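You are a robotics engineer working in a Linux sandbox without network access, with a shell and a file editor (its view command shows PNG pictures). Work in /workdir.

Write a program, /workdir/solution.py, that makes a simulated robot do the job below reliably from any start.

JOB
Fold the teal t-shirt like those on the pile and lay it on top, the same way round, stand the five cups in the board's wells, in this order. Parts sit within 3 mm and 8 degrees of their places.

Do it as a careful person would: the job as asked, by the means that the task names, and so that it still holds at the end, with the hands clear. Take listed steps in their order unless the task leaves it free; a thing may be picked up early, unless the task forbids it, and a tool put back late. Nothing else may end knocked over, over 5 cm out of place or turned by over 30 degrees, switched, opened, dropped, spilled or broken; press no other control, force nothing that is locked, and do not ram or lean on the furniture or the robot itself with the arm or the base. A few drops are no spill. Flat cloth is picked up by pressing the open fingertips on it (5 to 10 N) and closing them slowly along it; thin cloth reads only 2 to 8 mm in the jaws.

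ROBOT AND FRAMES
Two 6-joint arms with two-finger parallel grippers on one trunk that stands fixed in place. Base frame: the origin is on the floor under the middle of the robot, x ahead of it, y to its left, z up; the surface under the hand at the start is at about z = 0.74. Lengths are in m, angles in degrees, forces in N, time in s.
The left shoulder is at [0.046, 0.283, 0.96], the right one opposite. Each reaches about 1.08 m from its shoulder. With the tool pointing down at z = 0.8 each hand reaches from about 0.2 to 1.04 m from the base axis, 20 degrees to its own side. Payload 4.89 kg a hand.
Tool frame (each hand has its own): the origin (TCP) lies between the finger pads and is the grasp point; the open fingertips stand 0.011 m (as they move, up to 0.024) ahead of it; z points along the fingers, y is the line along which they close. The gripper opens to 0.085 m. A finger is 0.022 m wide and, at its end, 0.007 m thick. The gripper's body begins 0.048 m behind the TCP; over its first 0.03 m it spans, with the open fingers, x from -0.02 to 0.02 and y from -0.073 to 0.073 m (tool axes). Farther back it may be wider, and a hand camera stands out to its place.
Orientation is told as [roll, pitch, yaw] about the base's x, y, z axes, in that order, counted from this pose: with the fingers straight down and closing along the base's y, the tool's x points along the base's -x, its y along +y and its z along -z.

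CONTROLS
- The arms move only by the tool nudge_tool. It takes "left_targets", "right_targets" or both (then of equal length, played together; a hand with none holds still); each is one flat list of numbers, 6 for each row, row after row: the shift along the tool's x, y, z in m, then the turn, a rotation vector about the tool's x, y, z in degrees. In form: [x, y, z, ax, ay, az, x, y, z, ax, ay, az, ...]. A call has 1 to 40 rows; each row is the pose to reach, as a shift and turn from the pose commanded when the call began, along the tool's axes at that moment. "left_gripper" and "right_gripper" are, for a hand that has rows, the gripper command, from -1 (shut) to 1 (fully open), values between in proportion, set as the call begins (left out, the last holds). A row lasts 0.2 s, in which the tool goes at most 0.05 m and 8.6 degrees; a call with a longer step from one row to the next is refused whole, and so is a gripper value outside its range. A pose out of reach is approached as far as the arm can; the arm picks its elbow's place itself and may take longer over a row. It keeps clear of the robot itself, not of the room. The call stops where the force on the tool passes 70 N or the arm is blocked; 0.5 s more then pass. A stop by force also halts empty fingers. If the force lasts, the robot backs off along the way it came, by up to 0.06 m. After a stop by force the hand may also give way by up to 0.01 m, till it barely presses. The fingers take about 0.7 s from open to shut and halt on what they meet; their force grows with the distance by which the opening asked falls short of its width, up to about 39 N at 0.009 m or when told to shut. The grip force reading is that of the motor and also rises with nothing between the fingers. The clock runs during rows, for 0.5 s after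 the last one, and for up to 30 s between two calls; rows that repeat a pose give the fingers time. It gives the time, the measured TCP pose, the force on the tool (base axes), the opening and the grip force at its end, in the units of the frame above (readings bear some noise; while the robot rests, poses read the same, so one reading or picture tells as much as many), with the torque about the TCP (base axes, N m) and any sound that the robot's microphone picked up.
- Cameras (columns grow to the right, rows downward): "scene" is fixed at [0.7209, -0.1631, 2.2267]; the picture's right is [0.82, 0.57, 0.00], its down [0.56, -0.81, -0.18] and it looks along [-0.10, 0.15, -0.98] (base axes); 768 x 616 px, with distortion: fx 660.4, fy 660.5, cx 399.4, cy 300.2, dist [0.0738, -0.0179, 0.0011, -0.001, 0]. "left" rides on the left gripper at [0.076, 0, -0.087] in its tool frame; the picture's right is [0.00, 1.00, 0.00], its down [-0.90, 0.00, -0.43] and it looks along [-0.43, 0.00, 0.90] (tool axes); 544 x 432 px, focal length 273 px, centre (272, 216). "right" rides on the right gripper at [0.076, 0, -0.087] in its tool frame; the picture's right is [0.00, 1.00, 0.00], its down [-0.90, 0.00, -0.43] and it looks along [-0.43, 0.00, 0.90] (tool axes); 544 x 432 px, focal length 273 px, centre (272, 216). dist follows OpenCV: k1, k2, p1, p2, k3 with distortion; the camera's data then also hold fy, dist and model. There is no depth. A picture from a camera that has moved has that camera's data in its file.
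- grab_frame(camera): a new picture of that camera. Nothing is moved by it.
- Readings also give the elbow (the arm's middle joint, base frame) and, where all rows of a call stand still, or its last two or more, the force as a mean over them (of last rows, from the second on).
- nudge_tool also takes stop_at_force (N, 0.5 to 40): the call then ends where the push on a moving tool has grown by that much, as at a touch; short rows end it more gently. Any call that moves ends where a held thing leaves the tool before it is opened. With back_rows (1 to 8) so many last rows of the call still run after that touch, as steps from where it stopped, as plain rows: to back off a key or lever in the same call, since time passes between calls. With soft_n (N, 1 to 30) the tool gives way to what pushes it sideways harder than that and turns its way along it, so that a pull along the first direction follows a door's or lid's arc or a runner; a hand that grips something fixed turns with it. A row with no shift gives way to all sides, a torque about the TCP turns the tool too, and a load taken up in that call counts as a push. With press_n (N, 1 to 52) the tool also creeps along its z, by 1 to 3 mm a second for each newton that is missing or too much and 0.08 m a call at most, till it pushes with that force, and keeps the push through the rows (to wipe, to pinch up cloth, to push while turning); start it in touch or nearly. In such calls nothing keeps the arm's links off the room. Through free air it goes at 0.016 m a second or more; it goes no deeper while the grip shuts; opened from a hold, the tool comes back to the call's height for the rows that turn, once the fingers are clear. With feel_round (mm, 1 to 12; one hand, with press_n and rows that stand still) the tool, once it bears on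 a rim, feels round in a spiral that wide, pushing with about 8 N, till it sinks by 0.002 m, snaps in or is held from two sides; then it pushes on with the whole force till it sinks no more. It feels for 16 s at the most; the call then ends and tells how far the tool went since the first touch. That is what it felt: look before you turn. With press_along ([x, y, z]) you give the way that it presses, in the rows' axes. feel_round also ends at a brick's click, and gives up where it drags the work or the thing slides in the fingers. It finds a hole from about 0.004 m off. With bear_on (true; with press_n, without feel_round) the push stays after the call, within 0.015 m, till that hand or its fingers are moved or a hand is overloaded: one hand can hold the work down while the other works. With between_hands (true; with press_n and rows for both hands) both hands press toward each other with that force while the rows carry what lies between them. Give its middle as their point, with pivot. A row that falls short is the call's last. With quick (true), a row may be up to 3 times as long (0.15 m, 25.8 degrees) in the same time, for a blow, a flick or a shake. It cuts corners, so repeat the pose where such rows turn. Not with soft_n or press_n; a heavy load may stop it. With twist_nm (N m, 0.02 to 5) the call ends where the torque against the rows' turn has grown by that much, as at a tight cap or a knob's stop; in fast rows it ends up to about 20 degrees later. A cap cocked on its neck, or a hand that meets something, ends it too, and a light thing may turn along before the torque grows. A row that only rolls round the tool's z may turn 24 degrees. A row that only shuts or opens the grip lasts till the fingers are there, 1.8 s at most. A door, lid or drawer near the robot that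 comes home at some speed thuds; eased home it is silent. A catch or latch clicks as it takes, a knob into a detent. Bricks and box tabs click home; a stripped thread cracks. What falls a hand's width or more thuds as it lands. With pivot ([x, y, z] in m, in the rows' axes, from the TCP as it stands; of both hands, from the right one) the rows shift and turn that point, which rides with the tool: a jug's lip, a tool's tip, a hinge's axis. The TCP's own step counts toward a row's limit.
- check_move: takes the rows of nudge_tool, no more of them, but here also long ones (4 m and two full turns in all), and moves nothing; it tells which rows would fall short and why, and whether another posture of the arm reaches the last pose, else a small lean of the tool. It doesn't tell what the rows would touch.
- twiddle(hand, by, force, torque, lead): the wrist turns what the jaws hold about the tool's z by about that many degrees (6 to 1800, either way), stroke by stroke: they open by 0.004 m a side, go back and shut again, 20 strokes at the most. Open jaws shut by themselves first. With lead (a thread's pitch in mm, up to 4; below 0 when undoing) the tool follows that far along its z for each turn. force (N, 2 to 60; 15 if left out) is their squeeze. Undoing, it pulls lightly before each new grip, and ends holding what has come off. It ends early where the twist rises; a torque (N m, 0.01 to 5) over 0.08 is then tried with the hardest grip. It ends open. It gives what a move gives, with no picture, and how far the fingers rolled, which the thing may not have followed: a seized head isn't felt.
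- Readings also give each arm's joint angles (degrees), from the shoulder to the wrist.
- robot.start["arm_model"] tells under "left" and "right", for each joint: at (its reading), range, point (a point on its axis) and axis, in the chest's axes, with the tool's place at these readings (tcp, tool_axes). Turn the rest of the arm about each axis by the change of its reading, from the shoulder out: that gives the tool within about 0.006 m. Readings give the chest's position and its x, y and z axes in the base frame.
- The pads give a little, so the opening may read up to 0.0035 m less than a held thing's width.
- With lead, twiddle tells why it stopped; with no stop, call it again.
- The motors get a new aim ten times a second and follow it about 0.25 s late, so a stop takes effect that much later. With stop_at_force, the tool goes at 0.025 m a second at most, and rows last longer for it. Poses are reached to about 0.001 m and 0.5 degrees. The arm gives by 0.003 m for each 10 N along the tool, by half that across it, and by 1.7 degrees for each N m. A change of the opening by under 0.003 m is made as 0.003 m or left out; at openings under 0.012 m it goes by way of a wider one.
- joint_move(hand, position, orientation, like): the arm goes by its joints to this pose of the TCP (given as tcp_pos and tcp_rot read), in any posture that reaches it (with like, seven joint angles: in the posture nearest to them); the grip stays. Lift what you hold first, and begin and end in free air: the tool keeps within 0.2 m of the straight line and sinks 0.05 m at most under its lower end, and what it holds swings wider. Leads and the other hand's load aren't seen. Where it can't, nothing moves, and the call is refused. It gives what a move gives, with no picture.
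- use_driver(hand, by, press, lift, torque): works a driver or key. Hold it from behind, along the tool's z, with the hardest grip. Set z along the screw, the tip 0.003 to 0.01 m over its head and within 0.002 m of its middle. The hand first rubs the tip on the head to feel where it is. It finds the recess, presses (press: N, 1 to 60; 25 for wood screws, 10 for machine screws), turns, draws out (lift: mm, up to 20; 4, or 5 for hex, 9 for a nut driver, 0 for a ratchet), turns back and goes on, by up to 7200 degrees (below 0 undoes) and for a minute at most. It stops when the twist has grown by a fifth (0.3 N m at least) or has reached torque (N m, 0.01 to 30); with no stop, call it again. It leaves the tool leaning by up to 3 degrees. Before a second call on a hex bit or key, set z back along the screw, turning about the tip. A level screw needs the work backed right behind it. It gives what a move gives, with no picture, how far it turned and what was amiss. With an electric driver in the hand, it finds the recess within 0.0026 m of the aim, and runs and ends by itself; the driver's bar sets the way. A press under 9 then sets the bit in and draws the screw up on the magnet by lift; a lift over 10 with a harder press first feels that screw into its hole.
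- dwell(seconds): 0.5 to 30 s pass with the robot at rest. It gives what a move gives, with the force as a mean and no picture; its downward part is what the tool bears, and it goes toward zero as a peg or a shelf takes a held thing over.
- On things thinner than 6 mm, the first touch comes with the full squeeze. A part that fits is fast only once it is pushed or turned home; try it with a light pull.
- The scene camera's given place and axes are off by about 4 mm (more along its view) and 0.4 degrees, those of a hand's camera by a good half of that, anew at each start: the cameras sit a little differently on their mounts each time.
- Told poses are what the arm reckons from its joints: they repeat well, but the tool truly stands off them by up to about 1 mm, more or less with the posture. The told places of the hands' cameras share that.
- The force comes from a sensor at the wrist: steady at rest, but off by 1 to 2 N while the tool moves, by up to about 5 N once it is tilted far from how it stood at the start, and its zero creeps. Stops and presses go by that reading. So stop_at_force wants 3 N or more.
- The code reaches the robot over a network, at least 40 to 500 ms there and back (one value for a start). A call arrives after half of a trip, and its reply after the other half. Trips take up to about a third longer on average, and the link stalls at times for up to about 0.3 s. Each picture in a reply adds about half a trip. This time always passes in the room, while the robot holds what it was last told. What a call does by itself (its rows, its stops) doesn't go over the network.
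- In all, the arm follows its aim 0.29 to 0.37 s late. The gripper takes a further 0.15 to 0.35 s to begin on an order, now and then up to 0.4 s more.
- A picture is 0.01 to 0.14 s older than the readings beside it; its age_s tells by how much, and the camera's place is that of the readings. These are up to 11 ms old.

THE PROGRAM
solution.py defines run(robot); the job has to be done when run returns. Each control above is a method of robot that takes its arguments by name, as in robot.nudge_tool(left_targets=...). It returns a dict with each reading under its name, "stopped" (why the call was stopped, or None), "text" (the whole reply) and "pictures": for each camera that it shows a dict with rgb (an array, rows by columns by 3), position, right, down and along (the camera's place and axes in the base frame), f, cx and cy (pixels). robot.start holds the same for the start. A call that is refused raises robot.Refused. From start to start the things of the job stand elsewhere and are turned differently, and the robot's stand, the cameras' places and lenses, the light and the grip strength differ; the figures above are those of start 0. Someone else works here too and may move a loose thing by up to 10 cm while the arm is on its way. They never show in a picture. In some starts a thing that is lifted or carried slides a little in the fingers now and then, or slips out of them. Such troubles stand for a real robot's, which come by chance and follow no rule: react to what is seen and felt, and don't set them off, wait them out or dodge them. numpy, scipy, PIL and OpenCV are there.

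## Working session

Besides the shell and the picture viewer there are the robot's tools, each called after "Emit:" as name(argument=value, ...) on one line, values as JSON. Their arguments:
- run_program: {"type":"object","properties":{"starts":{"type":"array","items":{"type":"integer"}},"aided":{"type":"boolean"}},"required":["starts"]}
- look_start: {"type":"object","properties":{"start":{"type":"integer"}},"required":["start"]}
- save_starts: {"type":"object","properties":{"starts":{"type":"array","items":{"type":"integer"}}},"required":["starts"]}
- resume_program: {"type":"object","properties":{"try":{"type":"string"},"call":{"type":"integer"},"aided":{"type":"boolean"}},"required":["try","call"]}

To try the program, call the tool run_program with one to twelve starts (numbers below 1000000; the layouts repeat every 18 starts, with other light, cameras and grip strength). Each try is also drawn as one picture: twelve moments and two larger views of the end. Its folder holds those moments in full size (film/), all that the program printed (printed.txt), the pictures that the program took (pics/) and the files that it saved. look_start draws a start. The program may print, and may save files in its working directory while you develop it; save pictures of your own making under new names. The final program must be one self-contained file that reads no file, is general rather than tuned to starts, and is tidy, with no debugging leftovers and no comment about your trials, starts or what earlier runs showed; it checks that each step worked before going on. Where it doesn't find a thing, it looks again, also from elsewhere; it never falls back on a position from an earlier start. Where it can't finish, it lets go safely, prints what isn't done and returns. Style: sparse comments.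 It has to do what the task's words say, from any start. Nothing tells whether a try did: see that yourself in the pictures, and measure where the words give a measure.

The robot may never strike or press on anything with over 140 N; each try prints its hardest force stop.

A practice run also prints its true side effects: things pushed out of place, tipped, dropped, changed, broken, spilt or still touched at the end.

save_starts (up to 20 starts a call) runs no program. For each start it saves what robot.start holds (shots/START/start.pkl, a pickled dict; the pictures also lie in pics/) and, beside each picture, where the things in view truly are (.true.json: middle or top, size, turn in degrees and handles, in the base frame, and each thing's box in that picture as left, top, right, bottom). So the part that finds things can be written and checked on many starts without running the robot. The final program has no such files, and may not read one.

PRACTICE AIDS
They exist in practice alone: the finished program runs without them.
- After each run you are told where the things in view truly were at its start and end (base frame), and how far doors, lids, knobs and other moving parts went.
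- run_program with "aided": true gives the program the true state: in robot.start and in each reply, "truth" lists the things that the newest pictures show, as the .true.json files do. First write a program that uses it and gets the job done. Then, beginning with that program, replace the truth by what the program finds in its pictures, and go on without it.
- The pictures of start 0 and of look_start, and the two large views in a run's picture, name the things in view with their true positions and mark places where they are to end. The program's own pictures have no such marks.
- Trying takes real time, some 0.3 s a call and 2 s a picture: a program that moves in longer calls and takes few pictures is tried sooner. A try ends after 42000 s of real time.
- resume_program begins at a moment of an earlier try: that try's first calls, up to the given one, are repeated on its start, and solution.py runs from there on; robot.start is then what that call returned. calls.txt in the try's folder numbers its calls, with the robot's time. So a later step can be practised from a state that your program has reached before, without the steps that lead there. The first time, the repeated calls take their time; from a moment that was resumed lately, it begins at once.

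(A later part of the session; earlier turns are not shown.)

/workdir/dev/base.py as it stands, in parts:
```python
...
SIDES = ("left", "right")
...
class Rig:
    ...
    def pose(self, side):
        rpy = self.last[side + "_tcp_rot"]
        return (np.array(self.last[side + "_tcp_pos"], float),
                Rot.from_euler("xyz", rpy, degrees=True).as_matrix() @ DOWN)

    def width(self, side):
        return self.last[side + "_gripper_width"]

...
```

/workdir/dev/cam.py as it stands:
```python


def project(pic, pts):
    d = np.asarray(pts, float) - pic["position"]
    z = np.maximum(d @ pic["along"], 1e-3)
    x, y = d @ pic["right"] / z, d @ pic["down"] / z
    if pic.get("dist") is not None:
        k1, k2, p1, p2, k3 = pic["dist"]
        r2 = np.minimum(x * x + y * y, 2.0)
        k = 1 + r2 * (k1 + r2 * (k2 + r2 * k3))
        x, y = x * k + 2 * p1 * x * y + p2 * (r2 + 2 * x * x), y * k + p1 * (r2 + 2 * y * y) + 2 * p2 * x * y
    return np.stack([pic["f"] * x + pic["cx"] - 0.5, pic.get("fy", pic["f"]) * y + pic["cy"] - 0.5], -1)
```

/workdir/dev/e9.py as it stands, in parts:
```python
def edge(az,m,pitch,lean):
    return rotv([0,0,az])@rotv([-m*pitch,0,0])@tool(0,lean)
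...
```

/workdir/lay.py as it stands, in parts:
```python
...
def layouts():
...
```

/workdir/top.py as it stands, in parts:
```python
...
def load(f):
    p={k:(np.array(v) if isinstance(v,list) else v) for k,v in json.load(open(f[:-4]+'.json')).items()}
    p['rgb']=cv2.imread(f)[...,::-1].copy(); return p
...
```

Emit:
run_program(starts=[4], aided=true)

```text
start 4: the program ran to its end; ended at 154 s after 84 calls; force stops 0; side effects: none; picture: runs/016_start4/film.png
truly, at the start (base frame, m): teal t-shirt middle [0.684, 0.15, 0.742], its own corners (two of the hem, then the upper outer ends) [[0.916, 0.316, 0.742], [0.915, -0.017, 0.742], [0.569, -0.103, 0.743], [0.569, 0.402, 0.743]], the middle of its top edge [0.481, 0.15, 0.742], 100% lying open; prize board middle [0.753, 0.46, 0.75], turned -82.0 degrees; prize cup middle [0.516, -0.112, 0.771], turned -128.0 degrees; prize cup middle [0.579, -0.151, 0.771], turned -104.0 degrees; prize cup middle [0.476, -0.253, 0.771], turned 55.0 degrees; prize cup middle [0.527, -0.358, 0.771], turned -125.0 degrees; prize cup middle [0.468, -0.182, 0.771], turned 82.0 degrees; folded teal t-shirt middle [0.803, -0.157, 0.771], turned -90.0 degrees; folded teal t-shirt middle [0.797, -0.163, 0.75], turned -93.0 degrees
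truly, at the end (base frame, m): teal t-shirt middle [0.684, 0.15, 0.742], its own corners (two of the hem, then the upper outer ends) [[0.916, 0.316, 0.742], [0.915, -0.017, 0.742], [0.569, -0.103, 0.743], [0.569, 0.402, 0.743]], the middle of its top edge [0.481, 0.15, 0.742], 100% lying open; prize board middle [0.753, 0.46, 0.75], turned -82.0 degrees; prize cup middle [0.516, -0.112, 0.771], turned -128.0 degrees; prize cup middle [0.579, -0.151, 0.771], turned -104.0 degrees; prize cup middle [0.476, -0.253, 0.771], turned 55.0 degrees; prize cup middle [0.527, -0.358, 0.771], turned -125.0 degrees; prize cup middle [0.468, -0.182, 0.771], turned 82.0 degrees; folded teal t-shirt middle [0.803, -0.157, 0.771], turned -90.0 degrees; folded teal t-shirt middle [0.797, -0.163, 0.75], turned -93.0 degrees
down tcp h 0.0242 F [ 0.3  0.  -0.1] T [-0.02  0.02  0.01] stopped in row 2 (right hand): the force
down w36 tcp h 0.0244 F [-0.3  0.   0.3] T [ 0.01 -0.04 -0.01] stopped in row 2 (right hand): the force
down w85 tcp h 0.0121 F [-0.1 -0.3  0.4] T [ 0.06 -0.02  0.03] 
camlow35 tcp h 0.0266 F [-1.   0.4  0.8] T [-0.04 -0.01  0.  ] stopped in row 2 (right hand): the force
camlow42 tcp h 0.0258 F [-1.1  0.9  1. ] T [-0.13  0.   -0.07] stopped in row 2 (right hand): the force
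camlow48 tcp h 0.025 F [-1.   0.7  1.1] T [-0.06  0.03 -0.05] stopped in row 2 (right hand): the force
camlow54 tcp h 0.0237 F [-1.4  0.8  1.2] T [-0.07  0.04 -0.05] stopped in row 2 (right hand): the force
boxlow40 tcp h 0.026 F [-1.   0.6  1.1] T [-0.03 -0.03  0.05] stopped in row 2 (right hand): the force
boxlow50 tcp h 0.0245 F [-1.4  0.4  0.9] T [-0.01 -0.05  0.08] stopped in row 2 (right hand): the force
boxlow58 tcp h 0.038 F [-1.1  0.6 -0.1] T [-0.04 -0.07  0.05] stopped in row 2 (right hand): the arm w
pitch35 tcp h 0.0229 F [-0.6  0.5  1.2] T [-0.06  0.04 -0.01] stopped in row 2 (right hand): the force
pitch50 tcp h 0.0205 F [-1.   0.8  1.2] T [-0.08  0.07 -0.04] stopped in row 2 (right hand): the force
pitch60 tcp h 0.0411 F [-1.5  1.1  0.8] T [-0.08  0.04 -0.12] stopped in row 2 (right hand): the arm w
pitch45 lean30 tcp h 0.0227 F [-0.7  1.   1.9] T [-0.2   0.1  -0.17] stopped in row 2 (right hand): the force
```

```bash
cd /workdir
python3 - <<'E'
import sys; sys.path.insert(0,'/workdir')
from top import *
from lay import layouts
L=layouts(); ims=[];ims2=[]
for k,l in L.items():
    f=sorted(glob.glob(l['dir']+'/pics/*_right.png'))[1]; p=load(f); im=p['rgb'].astype(np.float32)+8
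    g=cv2.GaussianBlur(im,(0,0),0.8)
    t=np.log((g[...,1]+g[...,2])/2/g[...,0])
    ims.append(cv2.resize(p['rgb'][...,::-1],(326,259),interpolation=cv2.INTER_AREA))
    ims2.append(cv2.resize(cv2.applyColorMap(np.clip((t+.5)*160,0,255).astype(np.uint8),cv2.COLORMAP_JET),(326,259),interpolation=cv2.INTER_AREA))
cv2.imwrite('v/a.jpg',np.vstack([np.hstack(ims[i:i+6]) for i in range(0,18,6)]+[np.hstack(ims2[i:i+6]) for i in range(0,18,6)]))
E
```

```text
(no output)
```

View /workdir/v/a.jpg

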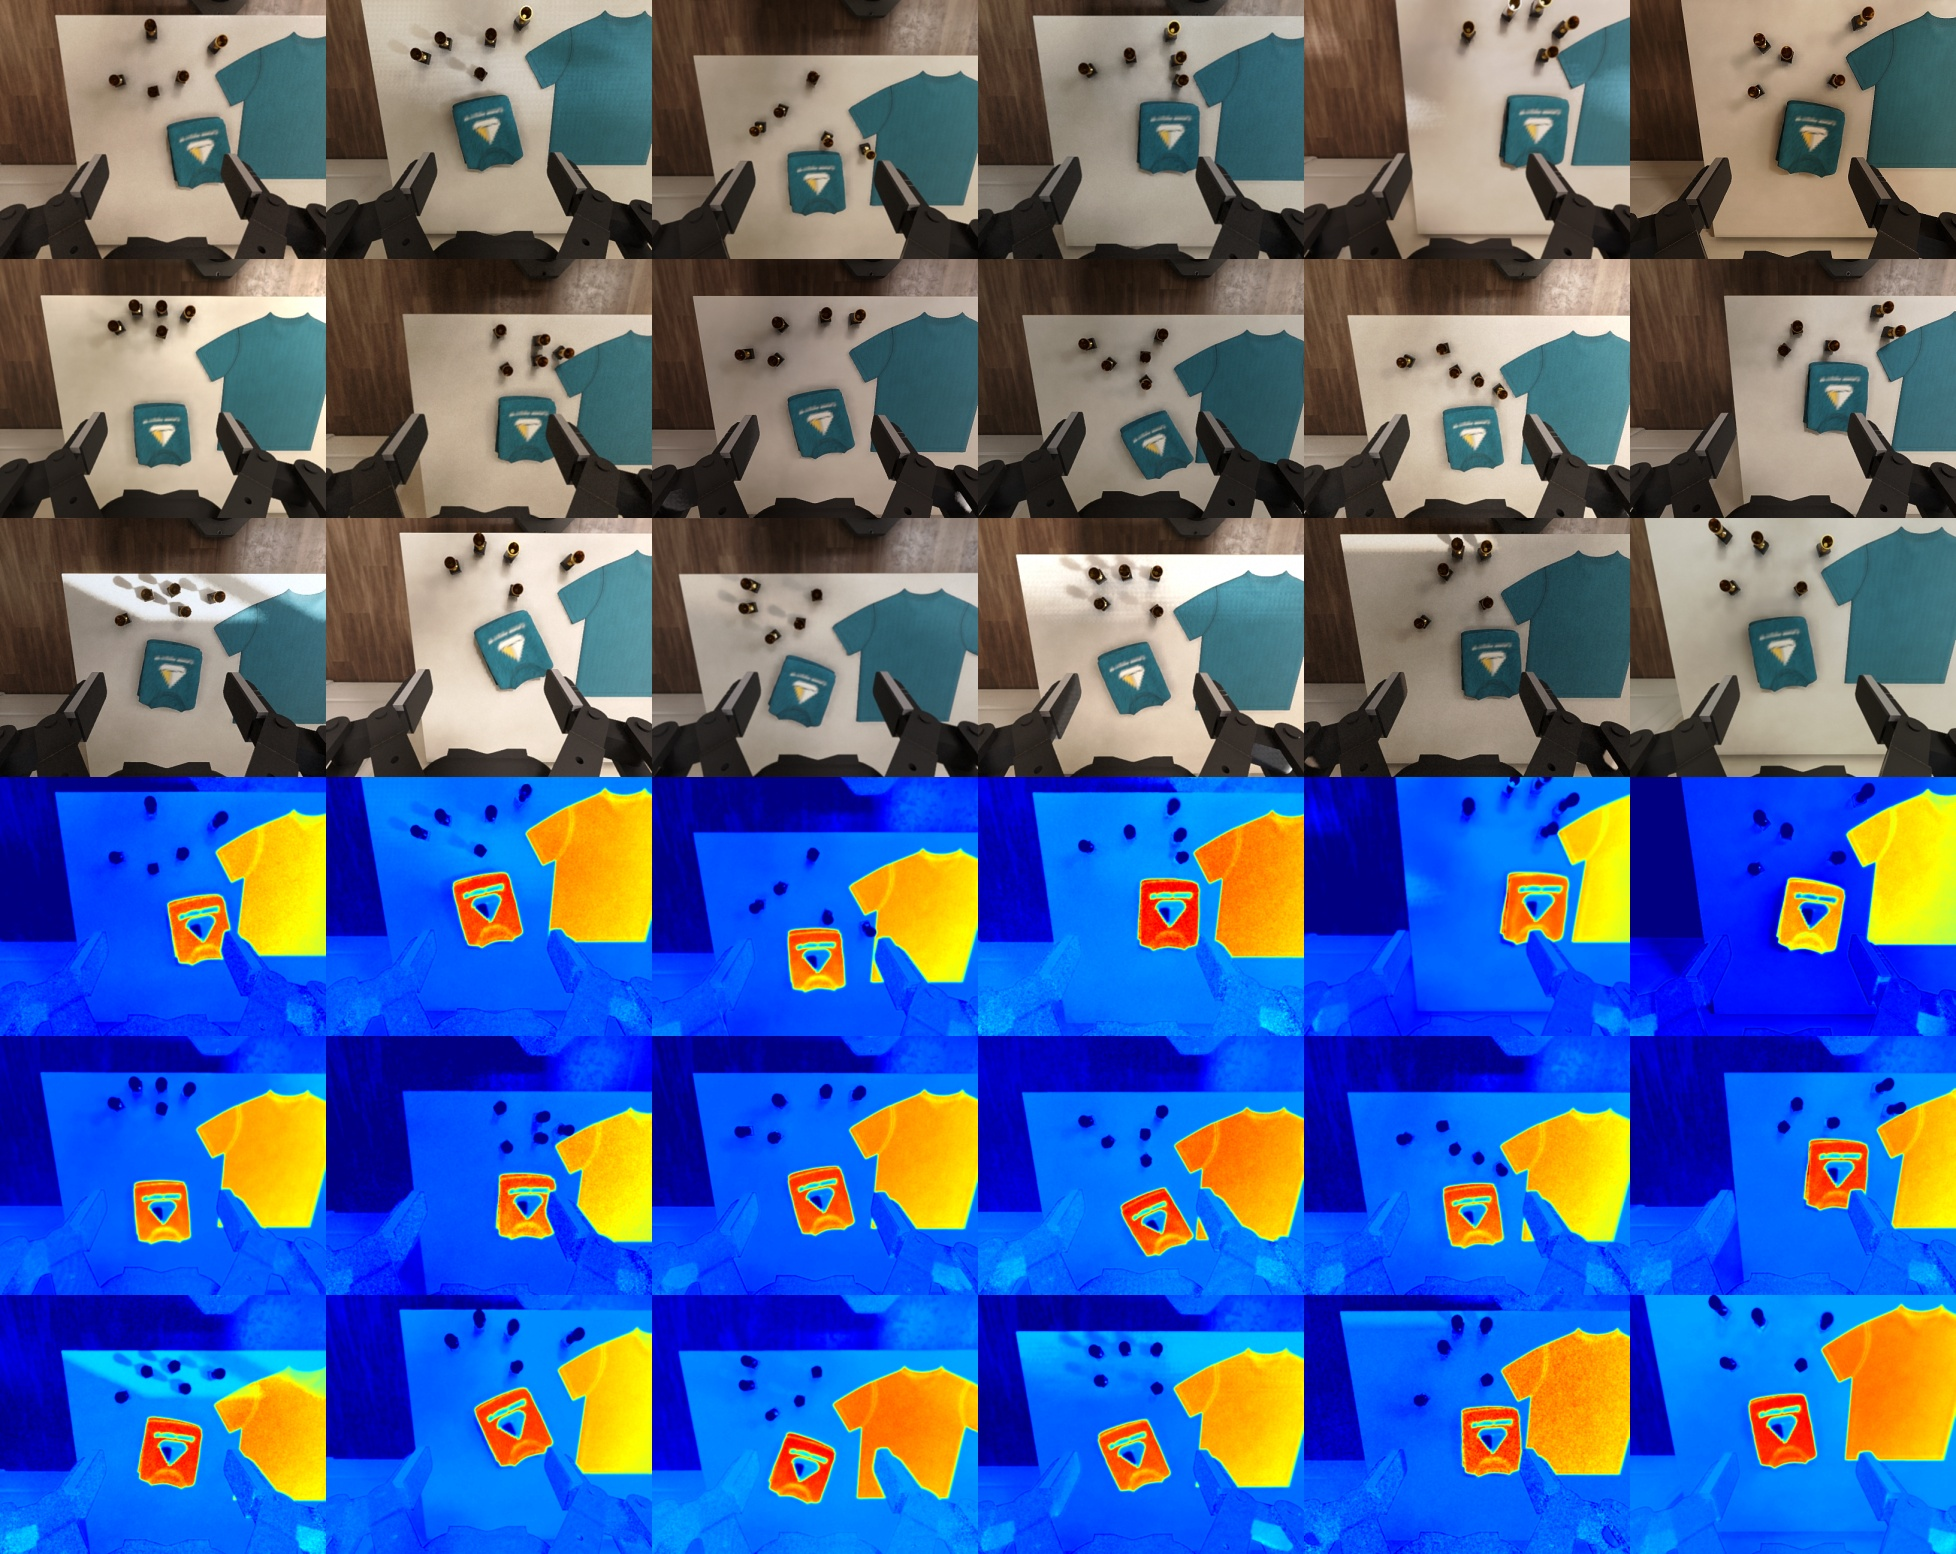

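```bash
cd /workdir; cat > t3.py <<'E'
from top import *
from lay import layouts
L=layouts()
def frame(p,c,az,U,V,z):
    a=np.radians(az); e=np.array([np.cos(a),np.sin(a),0]); n=np.array([-e[1],e[0],0])
    P=c*[1,1,0]+U[...,None]*e+V[...,None]*n+[0,0,z]
    uv=project(p,P).astype(np.float32); return cv2.remap(p['rgb'][...,::-1].copy(),uv[...,0],uv[...,1],cv2.INTER_CUBIC).astype(float)
s=2500
U,V=np.meshgrid(np.arange(.15,-.15,-1/s),np.arange(.15,-.15,-1/s),indexing='ij')
acc=[]
for k,l in L.items():
    p=load(sorted(glob.glob(l['dir']+'/pics/*_right.png'))[2]); acc.append(frame(p,l['pile'],l['pile_az'],U,V,.777))
    if k<4: print({a:p[a] for a in p if a not in('rgb','right','down','along')})
A=np.median(acc,0).astype(np.uint8)
for t in np.arange(-.14,.15,.02):
    for q in np.arange(-.14,.15,.02): cv2.circle(A,(int((.15-t)*s),int((.15-q)*s)),1,(0,0,255),-1)
s=1250
U,V=np.meshgrid(np.arange(.5,-.1,-1/s),np.arange(.3,-.3,-1/s),indexing='ij')
acc=[]
for k,l in L.items():
    p=load(sorted(glob.glob(l['dir']+'/pics/*_left.png'))[2]); acc.append(frame(p,l['neck'],0,U,V,.742))
B=np.median(acc,0).astype(np.uint8)
h=[(0,0),(-.004,.03),(-.02,.052),(.02,.14),(.088,.254),(.178,.2),(.162,.166),(.435,.166)]
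cv2.polylines(B,[np.array([((.3-v)*s,(.5-u)*s) for u,v in h+[(u,-v) for u,v in h[::-1]]]).round().astype(int)],True,(0,0,255),1)
cv2.imwrite('v/a.jpg',np.hstack([A[:750],B[:750]]))
E
python3 t3.py
```

```text
{'position': array([ 0.7901, -0.3001,  1.1179]), 'f': 273.1, 'cx': 272.0, 'cy': 216.0, 'age_s': 0.109}
{'position': array([ 0.7904, -0.2998,  1.1169]), 'f': 273.1, 'cx': 272.0, 'cy': 216.0, 'age_s': 0.131}
{'position': array([ 0.7896, -0.2999,  1.1169]), 'f': 273.1, 'cx': 272.0, 'cy': 216.0, 'age_s': 0.039}
{'position': array([ 0.79  , -0.3005,  1.1166]), 'f': 273.1, 'cx': 272.0, 'cy': 216.0, 'age_s': 0.019}
```

View /workdir/v/a.jpg

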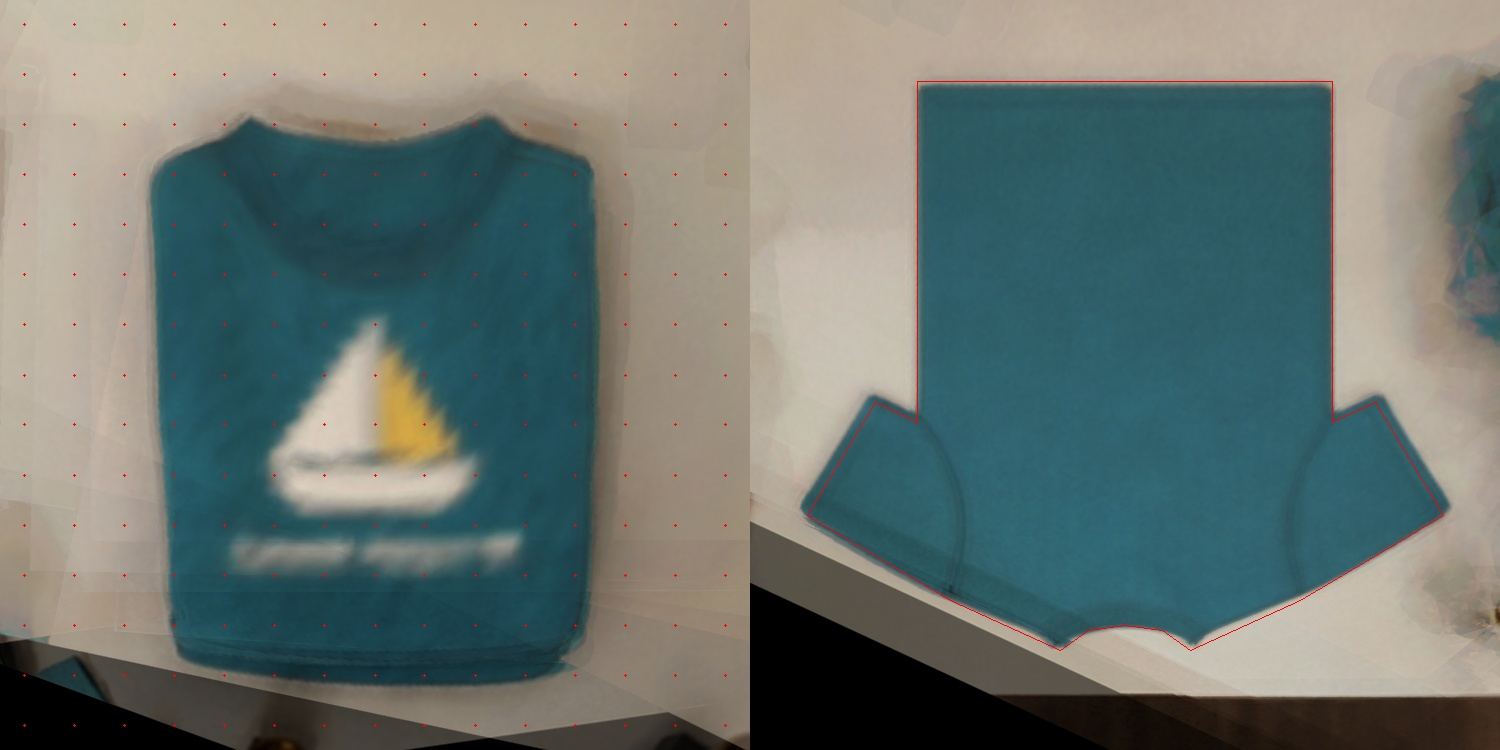

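```bash
cd /workdir; cat > t4.py <<'E'
import pickle,numpy as np,cv2,glob
exec(open('dev/base.py').read())
for k in (0,2,5,9,13):
    s=pickle.load(open(f'shots/{k}/start.pkl','rb'))
    class Rb: start=s
    g=Rig(Rb)
    for side in SIDES:
        p,R=g.pose(side); c=s['pictures'][side]
        print(k,side,(R.T@(c['position']-p)).round(4),(R.T@c['along']).round(3),(R.T@c['right']).round(3),c['f'],c['cx'],c['cy'],[x for x in c if x not in('rgb','position','right','down','along','f','cx','cy')],s['chest position'],g.width(side))
from lay import layouts
ims=[]
for k,l in list(layouts().items())[:8]:
    im=cv2.imread(sorted(glob.glob(l['dir']+'/pics/*_left.png'))[1])
    ims.append(cv2.resize((255*(np.hstack([im[235:345,110:200],im[235:345,344:434]])/255.)**.6).astype(np.uint8),None,fx=2.6,fy=2.6,interpolation=cv2.INTER_CUBIC))
cv2.imwrite('v/a.jpg',np.vstack([np.hstack(ims[:4]),np.hstack(ims[4:])]))
E
python3 t4.py
```

```text
0 left [ 0.0761 -0.0001 -0.0866] [-0.431 -0.001  0.902] [-0.001  1.     0.001] 273.1 272.0 216.0 ['age_s'] [0.0002, 0.0001, 0.9601] 0.0853
0 right [ 0.0755 -0.0001 -0.0861] [-0.43  -0.001  0.903] [-0.001  1.     0.001] 273.1 272.0 216.0 ['age_s'] [0.0002, 0.0001, 0.9601] 0.0853
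2 left [ 0.076  -0.0003 -0.0865] [-0.429 -0.     0.903] [-0.001  1.    -0.   ] 273.1 272.0 216.0 ['age_s'] [0.0001, -0.0001, 0.96] 0.0853
2 right [ 0.0757 -0.0002 -0.0861] [-0.429  0.001  0.903] [-0.001  1.    -0.001] 273.1 272.0 216.0 ['age_s'] [0.0001, -0.0001, 0.96] 0.0853
5 left [ 0.076  -0.0001 -0.0867] [-0.429  0.     0.903] [-0.002  1.    -0.001] 273.1 272.0 216.0 ['age_s'] [0.0001, -0.0, 0.9599] 0.0851
5 right [ 0.0756 -0.0003 -0.086 ] [-0.429  0.     0.903] [-0.001  1.    -0.001] 273.1 272.0 216.0 ['age_s'] [0.0001, -0.0, 0.9599] 0.0851
9 left [ 0.0761 -0.0001 -0.0865] [-0.43  -0.001  0.903] [-0.002  1.     0.001] 273.1 272.0 216.0 ['age_s'] [0.0001, -0.0001, 0.9599] 0.0852
9 right [ 0.0759  0.0001 -0.086 ] [-0.43  -0.001  0.903] [-0.002  1.     0.   ] 273.1 272.0 216.0 ['age_s'] [0.0001, -0.0001, 0.9599] 0.0852
13 left [ 0.076  -0.0003 -0.0864] [-0.43   0.001  0.903] [-0.001  1.    -0.001] 273.1 272.0 216.0 ['age_s'] [0.0001, 0.0001, 0.96] 0.0851
13 right [ 0.0759 -0.0001 -0.0859] [-0.43  -0.001  0.903] [-0.001  1.     0.   ] 273.1 272.0 216.0 ['age_s'] [0.0001, 0.0001, 0.96] 0.0851
```

View /workdir/v/a.jpg

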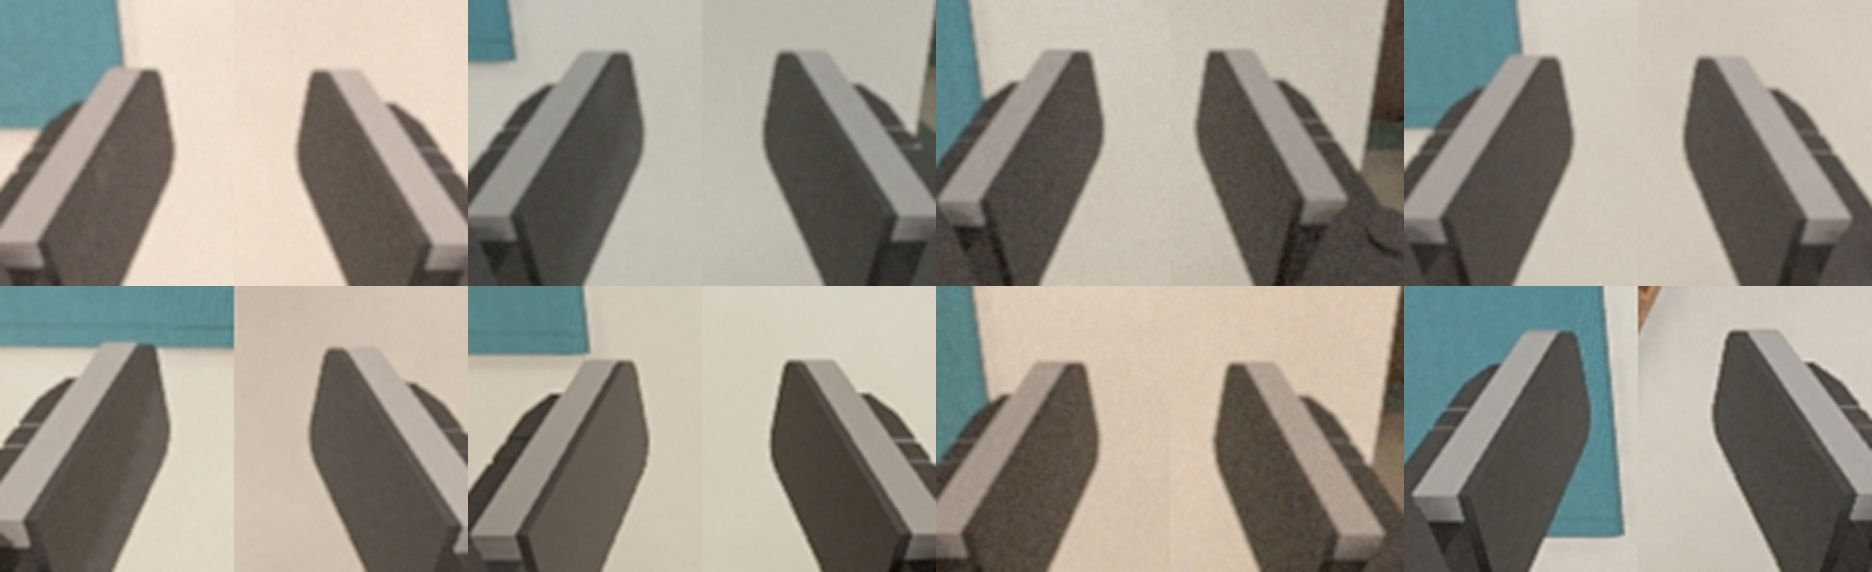

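```bash
cd /workdir; mkdir -p src; cat > src/a_geom.py <<'E'
"""Folds the t-shirt, lays it on the pile, then stands the five cups in the board's wells."""
import itertools

import cv2
import numpy as np
from scipy.ndimage import map_coordinates
from scipy.optimize import minimize
from scipy.spatial.transform import Rotation

TABLE = 0.74
UP = np.array([0.0, 0.0, 1.0])
DOWN = np.diag([-1.0, 1.0, -1.0])
SIDES = {"left": 1, "right": -1}


def mirrored(half):
    return np.array(half + [(u, -v) for u, v in half[::-1] if v], float)


# Flat things are (x, y, heading); their own coordinates are u along the heading and v to its left.
SHIRT = mirrored([(0, 0), (-0.004, 0.03), (-0.018, 0.053), (0.023, 0.142), (0.092, 0.26), (0.184, 0.203),
                  (0.166, 0.1665), (0.434, 0.1665)])
FOLDED = mirrored([(0.093, 0), (0.096, 0.028), (0.106, 0.048), (0.085, 0.09), (-0.106, 0.083), (-0.113, 0.05)])
PILE_HALF, PILE_TOP = (0.115, 0.095), 0.782
CUP_HALF, PLINTH, CUP_TALL = 0.015, 0.016, 0.062
CUP_RINGS = [((0.016, 0.0105), (0.022, 0.003)), ((0.016, 0.002), (0.033, 0.002)),
             ((0.032, 0.004), (0.037, 0.0095), (0.047, 0.0128), (0.062, 0.0148))]
BOARD_HALF, WELL_PITCH, WELL_HALF, WELL_FLOOR, WELL_RIM = (0.138, 0.027), 0.052, 0.0165, 0.752, 0.76


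class Trouble(Exception):
    pass


def spin(x=0.0, y=0.0, z=0.0):
    return Rotation.from_rotvec([x, y, z], degrees=True).as_matrix()


def turn_of(R):
    return Rotation.from_matrix(R).as_rotvec(degrees=True)


def unit(v):
    return np.asarray(v, float) / np.linalg.norm(v)


def heading(deg):
    return np.array([np.cos(np.radians(deg)), np.sin(np.radians(deg)), 0.0])


def bearing(v):
    return np.degrees(np.arctan2(v[1], v[0]))


def wrap(deg, period=360):
    return (deg + period / 2) % period - period / 2


def apart(a, b):
    return float(np.hypot(a[0] - b[0], a[1] - b[1]))


def place(thing, uv, z=TABLE):
    """From a thing's own coordinates to the base frame."""
    uv = np.asarray(uv, float)
    return (np.array([thing[0], thing[1], z]) + uv[..., :1] * heading(thing[2])
            + uv[..., 1:2] * heading(thing[2] + 90))


def local(thing, pts):
    d = np.asarray(pts, float)[..., :2] - np.asarray(thing[:2])
    return np.stack([d @ heading(thing[2])[:2], d @ heading(thing[2] + 90)[:2]], -1)


def box(a, b):
    return np.array([(a, b), (-a, b), (-a, -b), (a, -b)])


def outside(thing, half, pts):
    """How far points lie outside a thing's rectangle."""
    return np.linalg.norm(np.maximum(np.abs(local(thing, pts)) - half, 0), axis=-1)
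E
cat > src/b_view.py <<'E'


# Seeing

class View:
    """A hand camera's picture as colour layers that can be sampled at places in the room."""

    def __init__(self, picture, hand, shift, open_hand=True):
        self.hand = hand
        self.camera = dict(picture, position=np.asarray(picture["position"]) + hand[1] @ shift)
        r, g, b = np.log(cv2.GaussianBlur(picture["rgb"].astype(np.float32), (0, 0), 0.7) + 8).transpose(2, 0, 1)
        rows, cols = np.indices(r.shape)
        x, y = np.abs(cols - picture["cx"]) / picture["f"], (rows - picture["cy"]) / picture["f"]
        free = (y < 0.11) | (x < 0.3) & (y < 0.6) | (y < 0.42) & (x > 0.45 + 0.8 * y) if open_hand else y < 0
        hide = np.where(free, 0, np.nan)
        self.layers = {"teal": np.clip(((g + b) / 2 - r) / 0.4, 0, 1) + hide, "red": r - g + hide,
                       "dark": -b + hide, "pad": -g}

    def pixels(self, pts, shift=0.0):
        cam = self.camera
        d = np.asarray(pts, float) - cam["position"] - shift
        z = np.maximum(d @ cam["along"], 1e-3)
        x, y = d @ cam["right"] / z, d @ cam["down"] / z
        if cam.get("dist") is not None:
            k1, k2, p1, p2, k3 = cam["dist"]
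            r2 = np.minimum(x * x + y * y, 2.0)
            k = 1 + r2 * (k1 + r2 * (k2 + r2 * k3))
            x, y = x * k + 2 * p1 * x * y + p2 * (r2 + 2 * x * x), y * k + p1 * (r2 + 2 * y * y) + 2 * p2 * x * y
        return np.stack([cam["f"] * x + cam["cx"], cam.get("fy", cam["f"]) * y + cam["cy"]], -1) - 0.5

    def sample(self, layer, px):
        return map_coordinates(self.layers[layer], [px[..., 1], px[..., 0]], order=1, cval=np.nan)

    def at(self, layer, pts):
        return self.sample(layer, self.pixels(pts))

    def steps(self, layer, edge, gap):
        """The layer's drop from inside to outside along an edge, and each sample's weight."""
        px, normal, weight = edge
        drop = self.sample(layer, px - gap * normal) - self.sample(layer, px + gap * normal)
        return np.nan_to_num(drop), weight * np.isfinite(drop)

    def contrast(self, layer, edge, gap, cap=np.inf):
        drop, weight = self.steps(layer, edge, gap)
        return np.clip(drop, -cap, cap) @ weight / max(weight.sum(), 0.5 * edge[2].sum())


def hull(px):
    return cv2.convexHull(px.reshape(-1, 2).astype(np.float32))[:, 0].astype(float)


def border(polygon, count=8, sides=slice(None)):
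    """Sample points, outward normals and weights along the sides of a polygon."""
    step = np.roll(polygon, -1, 0) - polygon
    sense = np.sign(np.sum(polygon[:, 0] * step[:, 1] - polygon[:, 1] * step[:, 0]))
    polygon, step = polygon[sides], step[sides]
    length = np.linalg.norm(step, axis=1) + 1e-9
    px = polygon[:, None] + step[:, None] * ((np.arange(count) + 0.5) / count)[:, None]
    normal = sense * step[:, ::-1] * [1, -1] / length[:, None]
    return px.reshape(-1, 2), normal.repeat(count, 0), length.repeat(count)


def joined(edges):
    return tuple(np.concatenate(part) for part in zip(*edges))


def silhouette(hulls):
    """The outer border of overlapping convex shapes."""
    sides = [border(h, 1) for h in hulls]
    edges = []
    for i, h in enumerate(hulls):
        px, normal, weight = border(h, 6 if len(h) < 9 else 2)
        for j, (mid, out, _) in enumerate(sides):
            if j != i:
                weight = weight * np.clip((px @ out.T - np.sum(mid * out, 1)).max(1) / 2, 0, 1)
        edges.append((px, normal, weight))
    return joined(edges)


def fit(score, guess, scale, gaps):
    """Maximise score(parameters, gap) from coarse gaps to fine."""
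    x, scale = np.array(guess, float), np.array(scale, float)
    for gap in gaps:
        simplex = np.vstack([np.zeros(len(x)), np.eye(len(x))]) * gap
        best = minimize(lambda d: -score(x + d * scale, gap), simplex[0], method="Nelder-Mead",
                        options=dict(initial_simplex=simplex, xatol=0.03 * gap, fatol=1e-3, maxfev=150))
        x = x + best.x * scale
    return x, -best.fun


def mount_shift(views, width):
    """The camera's offset on its mount, from where the finger pads show."""
    pad = np.array([(0.011, 0.001, -0.024), (0.011, 0.001, 0.011), (0.011, 0, 0.011), (-0.011, 0, 0.011),
                    (-0.011, 0, -0.012)]) + [0, width / 2, 0]

    def score(shift, gap):
        total = 0
        for view in views:
            tcp, R = view.hand
            edges = [border(view.pixels(tcp + pad * [1, m, 1] @ R.T, R @ shift), 10, [0, 2, 3]) for m in (1, -1)]
            total += view.contrast("pad", joined(edges), gap, 0.6)
        return total / len(views)

    grid = itertools.product(*[np.arange(-0.008, 0.009, 0.004)] * 3)
    return fit(score, max(map(np.array, grid), key=lambda s: score(s, 6)), [0.0005] * 3, (5, 2.5, 1))


CELL = 0.005
GRID = np.stack(np.meshgrid(np.arange(0.25, 1.35, CELL), np.arange(-0.9, 0.9, CELL), [0.0], indexing="ij"), -1)[:, :, 0]


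def teal_map(views, z):
    maps = np.array([v.at("teal", GRID + z * UP) for v in views])
    seen = np.isfinite(maps).sum(0)
    return np.where(seen > 0, 2 * np.nansum(maps, 0) / np.maximum(seen, 1) - 1, 0).astype(np.float32)


def painted(polygon, origin, shape):
    corners = np.round((polygon[:, 1::-1] - origin[1::-1]) / CELL).astype(np.int32)
    return cv2.fillPoly(np.zeros(shape, np.uint8), [corners], 1)


def search(evidence, outline):
    """Where an outline best matches a map of evidence."""
    half = int(np.linalg.norm(outline, axis=1).max() / CELL) + 5
    found = []
    for angle in range(-180, 180, 6):
        inner = painted(place((0, 0, angle), outline), np.full(2, -half * CELL), (2 * half + 1,) * 2)
        kernel = 2.0 * inner - cv2.dilate(inner, np.ones((7, 7), np.uint8))
        match = cv2.filter2D(evidence, -1, kernel / np.abs(kernel).sum(), borderType=cv2.BORDER_CONSTANT)
        i = np.unravel_index(match.argmax(), match.shape)
        found.append((match[i], (*GRID[i][:2], angle)))
    return max(found)[1]


def fit_outline(views, outline, guess, z, sides=slice(None)):
    def score(pose, gap):
        edges = [(v, border(v.pixels(place(pose, outline, z)), 10, sides)) for v in views]
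        parts = [v.steps("teal", e, gap) for v, e in edges]
        return sum(d @ w for d, w in parts) / max(sum(w.sum() for _, w in parts), 0.3 * sum(e[2].sum() for _, e in edges))
    return fit(score, guess, (0.002, 0.002, 0.4), (10, 5, 2.5, 1.5))


def cup_edge(view, cup, z=TABLE):
    parts = [np.array([place(cup, box(CUP_HALF, CUP_HALF), z + h) for h in (0, PLINTH)])]
    ring = np.array([heading(a)[:2] for a in range(0, 360, 24)])
    parts += [np.array([place((*cup[:2], 0), r * ring, z + h) for h, r in rings]) for rings in CUP_RINGS]
    return silhouette([hull(view.pixels(p)) for p in parts])


def fit_cup(view, spot):
    def score(cup, gap):
        return view.contrast("dark", cup_edge(view, cup), gap, 1.0)
    pixel = np.linalg.norm(view.camera["position"] - (*spot[:2], TABLE)) / view.camera["f"]
    scale = (pixel, pixel, 3500 * pixel)
    rough, _ = fit(score, (*spot[:2], 0), scale, (4,))
    rough[2] = max(range(0, 90, 10), key=lambda a: score((*rough[:2], a), 1.5))
    return fit(score, rough, scale, (2, 1))


def find_cups(view):
    """Standing cups: dark at plinth and bowl, with light table all around."""
    dark = view.layers["dark"]
    light = np.nanpercentile(dark, 20)
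    view.layers["cup"] = np.clip((dark - light - 0.7) / 0.6, 0, 1) * (1 - view.layers["teal"])

    def ring(z, radius):
        return np.nan_to_num([view.at("cup", GRID + radius * heading(a) + (TABLE + z) * UP) for a in range(0, 360, 45)])
    body = np.minimum(ring(0.008, 0.011).mean(0), ring(0.054, 0.009).mean(0))
    match = (body - np.minimum(ring(0.008, 0.027), ring(0.054, 0.022)).mean(0)).astype(np.float32)
    peaks = np.argwhere((match > 0.45) & (match == cv2.dilate(match, np.ones((5, 5), np.uint8))))
    fits = [fit_cup(view, GRID[tuple(i)]) for i in sorted(peaks, key=lambda i: -match[tuple(i)])[:12]]
    cups = []
    for cup, score in sorted(fits, key=lambda f: -f[1]):
        if score > 0.4 and all(apart(cup, c) > 0.025 for c in cups):
            cups.append(cup)
    return cups


def well_at(board, i):
    return np.array([*place(board, ((i - 2) * WELL_PITCH, 0))[:2], board[2]])


def well_edge(view, well):
    """The part of a well's red floor that shows past its rim."""
    floor, rim = (hull(view.pixels(place(well, box(WELL_HALF, WELL_HALF), z))).astype(np.float32)
                  for z in (WELL_FLOOR, WELL_RIM))
    area, shown = cv2.intersectConvexConvex(floor, rim)
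    return border(shown[:, 0].astype(float) if area > 1 else floor.astype(float), 6)


def fit_board(view, guess, wells=range(5)):
    def score(board, gap):
        return view.contrast("red", joined([well_edge(view, well_at(board, i)) for i in wells]), gap, 0.5)
    pixel = np.linalg.norm(view.camera["position"] - (*guess[:2], TABLE)) / view.camera["f"]
    return fit(score, guess, (pixel, pixel, 500 * pixel), (5, 2.5, 1.2))


def find_board(view):
    red = np.nan_to_num(np.clip(view.at("red", GRID + WELL_RIM * UP) / 0.3 - 2.2, -1, 1), nan=-1).astype(np.float32)
    near = GRID[:61, :61] - GRID[30, 30]
    found = []
    for angle in range(-90, 90, 3):
        u, v = np.abs(local((0, 0, angle), near)).transpose(2, 0, 1)
        floors = (np.abs(wrap(u, WELL_PITCH)) < 0.013) & (u < 2.5 * WELL_PITCH) & (v < 0.013)
        around = (u < 0.145) & (v < 0.035) & ~floors
        match = cv2.filter2D(red, -1, floors / floors.sum() - around / around.sum())
        i = np.unravel_index(match.argmax(), match.shape)
        found.append((match[i], (*GRID[i][:2], angle)))
    return fit_board(view, max(found)[1])
E
cat > tv.py <<'E'
import sys,time
from top import load
from lay import layouts
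import glob
exec(open('src/a_geom.py').read()); exec(open('src/b_view.py').read())
def hand_of(p):
    A=np.array([[0,1,0],[-.903,0,-.4297],[-.4297,0,.903]]).T
    R=np.array([p['right'],p['down'],p['along']]).T@A.T
    R=Rotation.from_matrix(R).as_matrix()
    return p['position']-R@[0.076,0,-0.0863],R
def views(d,side,shift=np.zeros(3)):
    out=[]
    for f in sorted(glob.glob(f'{d}/pics/*_{side}.png')):
        p=load(f); out.append(View(p,hand_of(p),shift))
    return out
E
cat > t5.py <<'E'
exec(open('tv.py').read())
import pickle
S={}
for k,l in layouts().items():
    row=f'{k:2d}'
    for side in SIDES:
        V=views(l['dir'],side); t=time.time()
        s,sc=mount_shift(V[1:3],0.0852); S[k,side]=s
        s2,sc2=mount_shift(V[3:4],0.0852)
        row+=f' {side[0]} {np.round(s*1000,1)} {sc:.2f} d={np.round((s2-s)*1000,1)}'
    V=views(l['dir'],'left',S[k,'left']); V0=views(l['dir'],'left')
    b,sc=find_board(V[1]); b2,sc2=fit_board(V[3],b); b0,_=fit_board(V0[3],b)
    R=V[3].hand[1]
    e=lambda b:np.round([*(R.T@[*(b[:2]-l['board'][:2]),0])[:2]*1000,wrap(b[2]-l['board_az'],180)],1)
    print(row,'| far',e(b),f'{sc:.2f}','near',e(b2),f'{sc2:.2f}','raw',e(b0))
pickle.dump(S,open('v/shifts.pkl','wb'))
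E
python3 t5.py
```

```text
 0 l [-0.4 -0.3  3.1] 0.57 d=[-0.   0.1 -0.2] r [-0.5 -1.6 -0.3] 0.56 d=[-0.   0.  -0.3] | far [ 2.2 -1.2 -0.2] 0.32 near [ 1.9  0.3 -0.3] 0.24 raw [ 1.7  0.8 -0.3]
 1 l [-2.4 -0.3  1.2] 0.59 d=[-0.2 -0.  -0.2] r [-0.3 -2.3 -3.2] 0.57 d=[ 0.1 -0.   0.4] | far [0.6 0.7 0.3] 0.30 near [-0.5 -0.2  0.3] 0.24 raw [ 1.7 -0.   0.3]
 2 l [ 1.3  3.6 -4.9] 0.57 d=[ 0.  -0.  -0.1] r [-0.6  0.1  7.3] 0.57 d=[ 0.1 -0.   0.3] | far [ 2.4 -1.6 -0.4] 0.34 near [ 0.7 -1.6  0.3] 0.24 raw [ 0.6 -4.2  0.4]
 3 l [-0.4  1.7 -0.3] 0.58 d=[-0.1 -0.  -0.2] r [-0.2  1.7  2.1] 0.57 d=[ 0.1 -0.  -0.2] | far [ 2.6  1.1 -0.5] 0.33 near [-0.1  0.5 -0.4] 0.24 raw [ 0.3 -1.1 -0.4]
 4 l [-4.3 -0.9  5.4] 0.57 d=[-0.1  0.1 -0.2] r [-1.9 -1.5  0.6] 0.54 d=[ 0.  -0.1  0.6] | far [ 1.7  1.8 -0.6] 0.39 near [ 1.   0.7 -0.6] 0.28 raw [ 3.9  0.6 -1. ]
 5 l [ 0.4 -1.4  3. ] 0.58 d=[-0.  -0.   0.1] r [-1.8  2.   4.6] 0.57 d=[-0.4  0.2 -0.4] | far [ 0.2 -1.8  0.3] 0.41 near [ 0.3 -0.4  0.9] 0.27 raw [-0.6  0.8  0.8]
 6 l [1.7 2.2 1.9] 0.56 d=[0.  0.1 0. ] r [ 0.9  0.7 -3.8] 0.58 d=[0.1 0.  0. ] | far [ 0.3 -0.8 -0.4] 0.33 near [ 1.3  0.1 -0.2] 0.23 raw [-0.7 -2.3 -0.3]
 7 l [-3.9 -2.3  1.3] 0.57 d=[-0.2  0.1  0.1] r [-3.8  1.6  5. ] 0.57 d=[ 0.  -0.1  0.5] | far [-1.2  3.   0.2] 0.41 near [-1.2  0.8  0.5] 0.25 raw [2.5 3.  0.5]
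 8 l [ 1.   0.6 -1.6] 0.57 d=[-0.1  0.1  0.1] r [ 1.  -0.  -0.9] 0.58 d=[-0.1  0.1  0.1] | far [ 1.5 -0.8 -0.5] 0.40 near [-0.9 -0.5 -0.5] 0.28 raw [-1.7 -0.5 -0.5]
 9 l [-1.1 -0.6  0.2] 0.56 d=[-0.2  0.1  0.2] r [-0.3  0.1 -2.5] 0.59 d=[ 0.  0. -0.] | far [-1.1 -2.2  0.5] 0.39 near [ 1.9 -0.9  0.5] 0.27 raw [ 2.8 -0.3  0.5]
10 l [-1.9 -0.2  2. ] 0.55 d=[-0.1  0.1 -0.4] r [-0.3  0.6  0.4] 0.59 d=[-0.   0.1 -0.1] | far [-0.1  1.8 -0.1] 0.33 near [-0.6  0.1 -0.4] 0.23 raw [ 1.   0.6 -0.3]
11 l [-4.3  0.2  2.5] 0.57 d=[-0.1  0.1  0.2] r [-0.6  1.  -0.9] 0.54 d=[-0.  -0.1  0.2] | far [0.2 1.  0.1] 0.42 near [-0.9 -0.1 -0. ] 0.30 raw [ 3.  -0.7 -0.1]
12 l [-2.2 -1.1 -0.1] 0.52 d=[-0.3  0.1 -0.5] r [-3.5 -1.5  3.7] 0.58 d=[ 0.1  0.1 -0.1] | far [1.3 0.3 0.1] 0.42 near [ 2.2 -0.1  0.2] 0.30 raw [4.3 0.9 0.2]
13 l [-0.4 -0.  -1.2] 0.58 d=[-0.1  0.1  0.1] r [-1.9  0.6 -2.3] 0.57 d=[-0.1 -0.1  0.4] | far [0.8 0.8 0.5] 0.42 near [-1.  -0.5  0.6] 0.30 raw [-0.5 -0.1  0.6]
14 l [-3.   2.4  3.2] 0.58 d=[-0.1  0.1 -0. ] r [-0.8 -1.4 -0.3] 0.58 d=[-0.1 -0.1  0.1] | far [-0.8 -1.3  0.5] 0.31 near [-0.1 -1.  -0. ] 0.22 raw [ 1.8 -3.6  0. ]
15 l [-2.1  1.8  5.3] 0.54 d=[-0.1  0.1  0.2] r [ 0.1  2.9 -0.1] 0.57 d=[ 0.   0.  -0.4] | far [ 0.2 -1.6  0.5] 0.30 near [-1.1 -0.7  0.8] 0.22 raw [-0.1 -1.5  0.3]
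16 l [ 0.4 -0.9 -1.2] 0.58 d=[0.1 0.1 0.1] r [-0.6  3.  -0.8] 0.55 d=[0. 0. 6.] | far [ 0.8  0.3 -0.5] 0.41 near [-0.7 -0.  -0.3] 0.26 raw [-1.   1.4 -0.3]
17 l [ 0.2 -2.1 -7. ] 0.59 d=[-0.1  0.   0.4] r [-0.9 -3.4  3.5] 0.58 d=[-0.  -0.   0.2] | far [ 0.7 52.4  0.5] 0.34 near [ 2.4 51.5  0.6] 0.25 raw [ 3.7 53.   0.8]
```

```bash
cd /workdir; cat > t6.py <<'E'
exec(open('tv.py').read())
import pickle
S=pickle.load(open('v/shifts.pkl','rb')); L=layouts(); ims=[]
print(np.mean(list(S.values()),0),np.std(list(S.values()),0))
for k in (0,12):
    l=L[k]; V=views(l['dir'],'left',S[k,'left']); v=V[3]
    b,sc=fit_board(v,(*l['board'][:2],l['board_az']))
    z=4.4
    for im in (v.camera['rgb'][...,::-1],cv2.applyColorMap(np.clip(np.nan_to_num(v.layers['red'])*180,0,255).astype(np.uint8),cv2.COLORMAP_JET)):
        im=cv2.resize(im[100:190,65:480],None,fx=z,fy=z,interpolation=cv2.INTER_CUBIC)
        for i in range(5):
            for p in well_edge(v,well_at(b,i))[0]: cv2.circle(im,tuple(((p+.5-[65,100])*z).astype(int)),1,(255,255,255),-1)
        ims.append(im)
cv2.imwrite('v/a.jpg',np.vstack(ims))
for k,l in L.items():
    V=views(l['dir'],'left',S[k,'left']); v=V[3]
    b,sc=fit_board(v,(*l['board'][:2],l['board_az']))
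    def score(x,gap):
        global WELL_PITCH,WELL_HALF,WELL_FLOOR
        WELL_PITCH,WELL_HALF,WELL_FLOOR=x[3:]
        return v.contrast("red", joined([well_edge(v, well_at(x[:3], i)) for i in range(5)]), gap, 0.5)
    x,sc=fit(score,[*b,.052,.0165,.752],[.0007,.0007,.3,.0003,.0005,.002],(2.5,1.5,1.5))
    WELL_PITCH,WELL_HALF,WELL_FLOOR=.052,.0165,.752
    if k%3==0: print(k,np.round(x[3:]*1000,1),round(sc,2))
E
python3 t6.py
```

```text
[-0.00103908  0.00014056  0.00068588] [0.00158442 0.00166196 0.00304208]
0 [ 50.9  14.8 756.6] 0.4
3 [ 50.9  14.9 756.3] 0.41
6 [ 50.9  14.9 756.2] 0.38
9 [ 50.9  14.8 756.7] 0.42
12 [ 50.7  14.9 756.8] 0.43
15 [ 51.2  15.  756.2] 0.36
```

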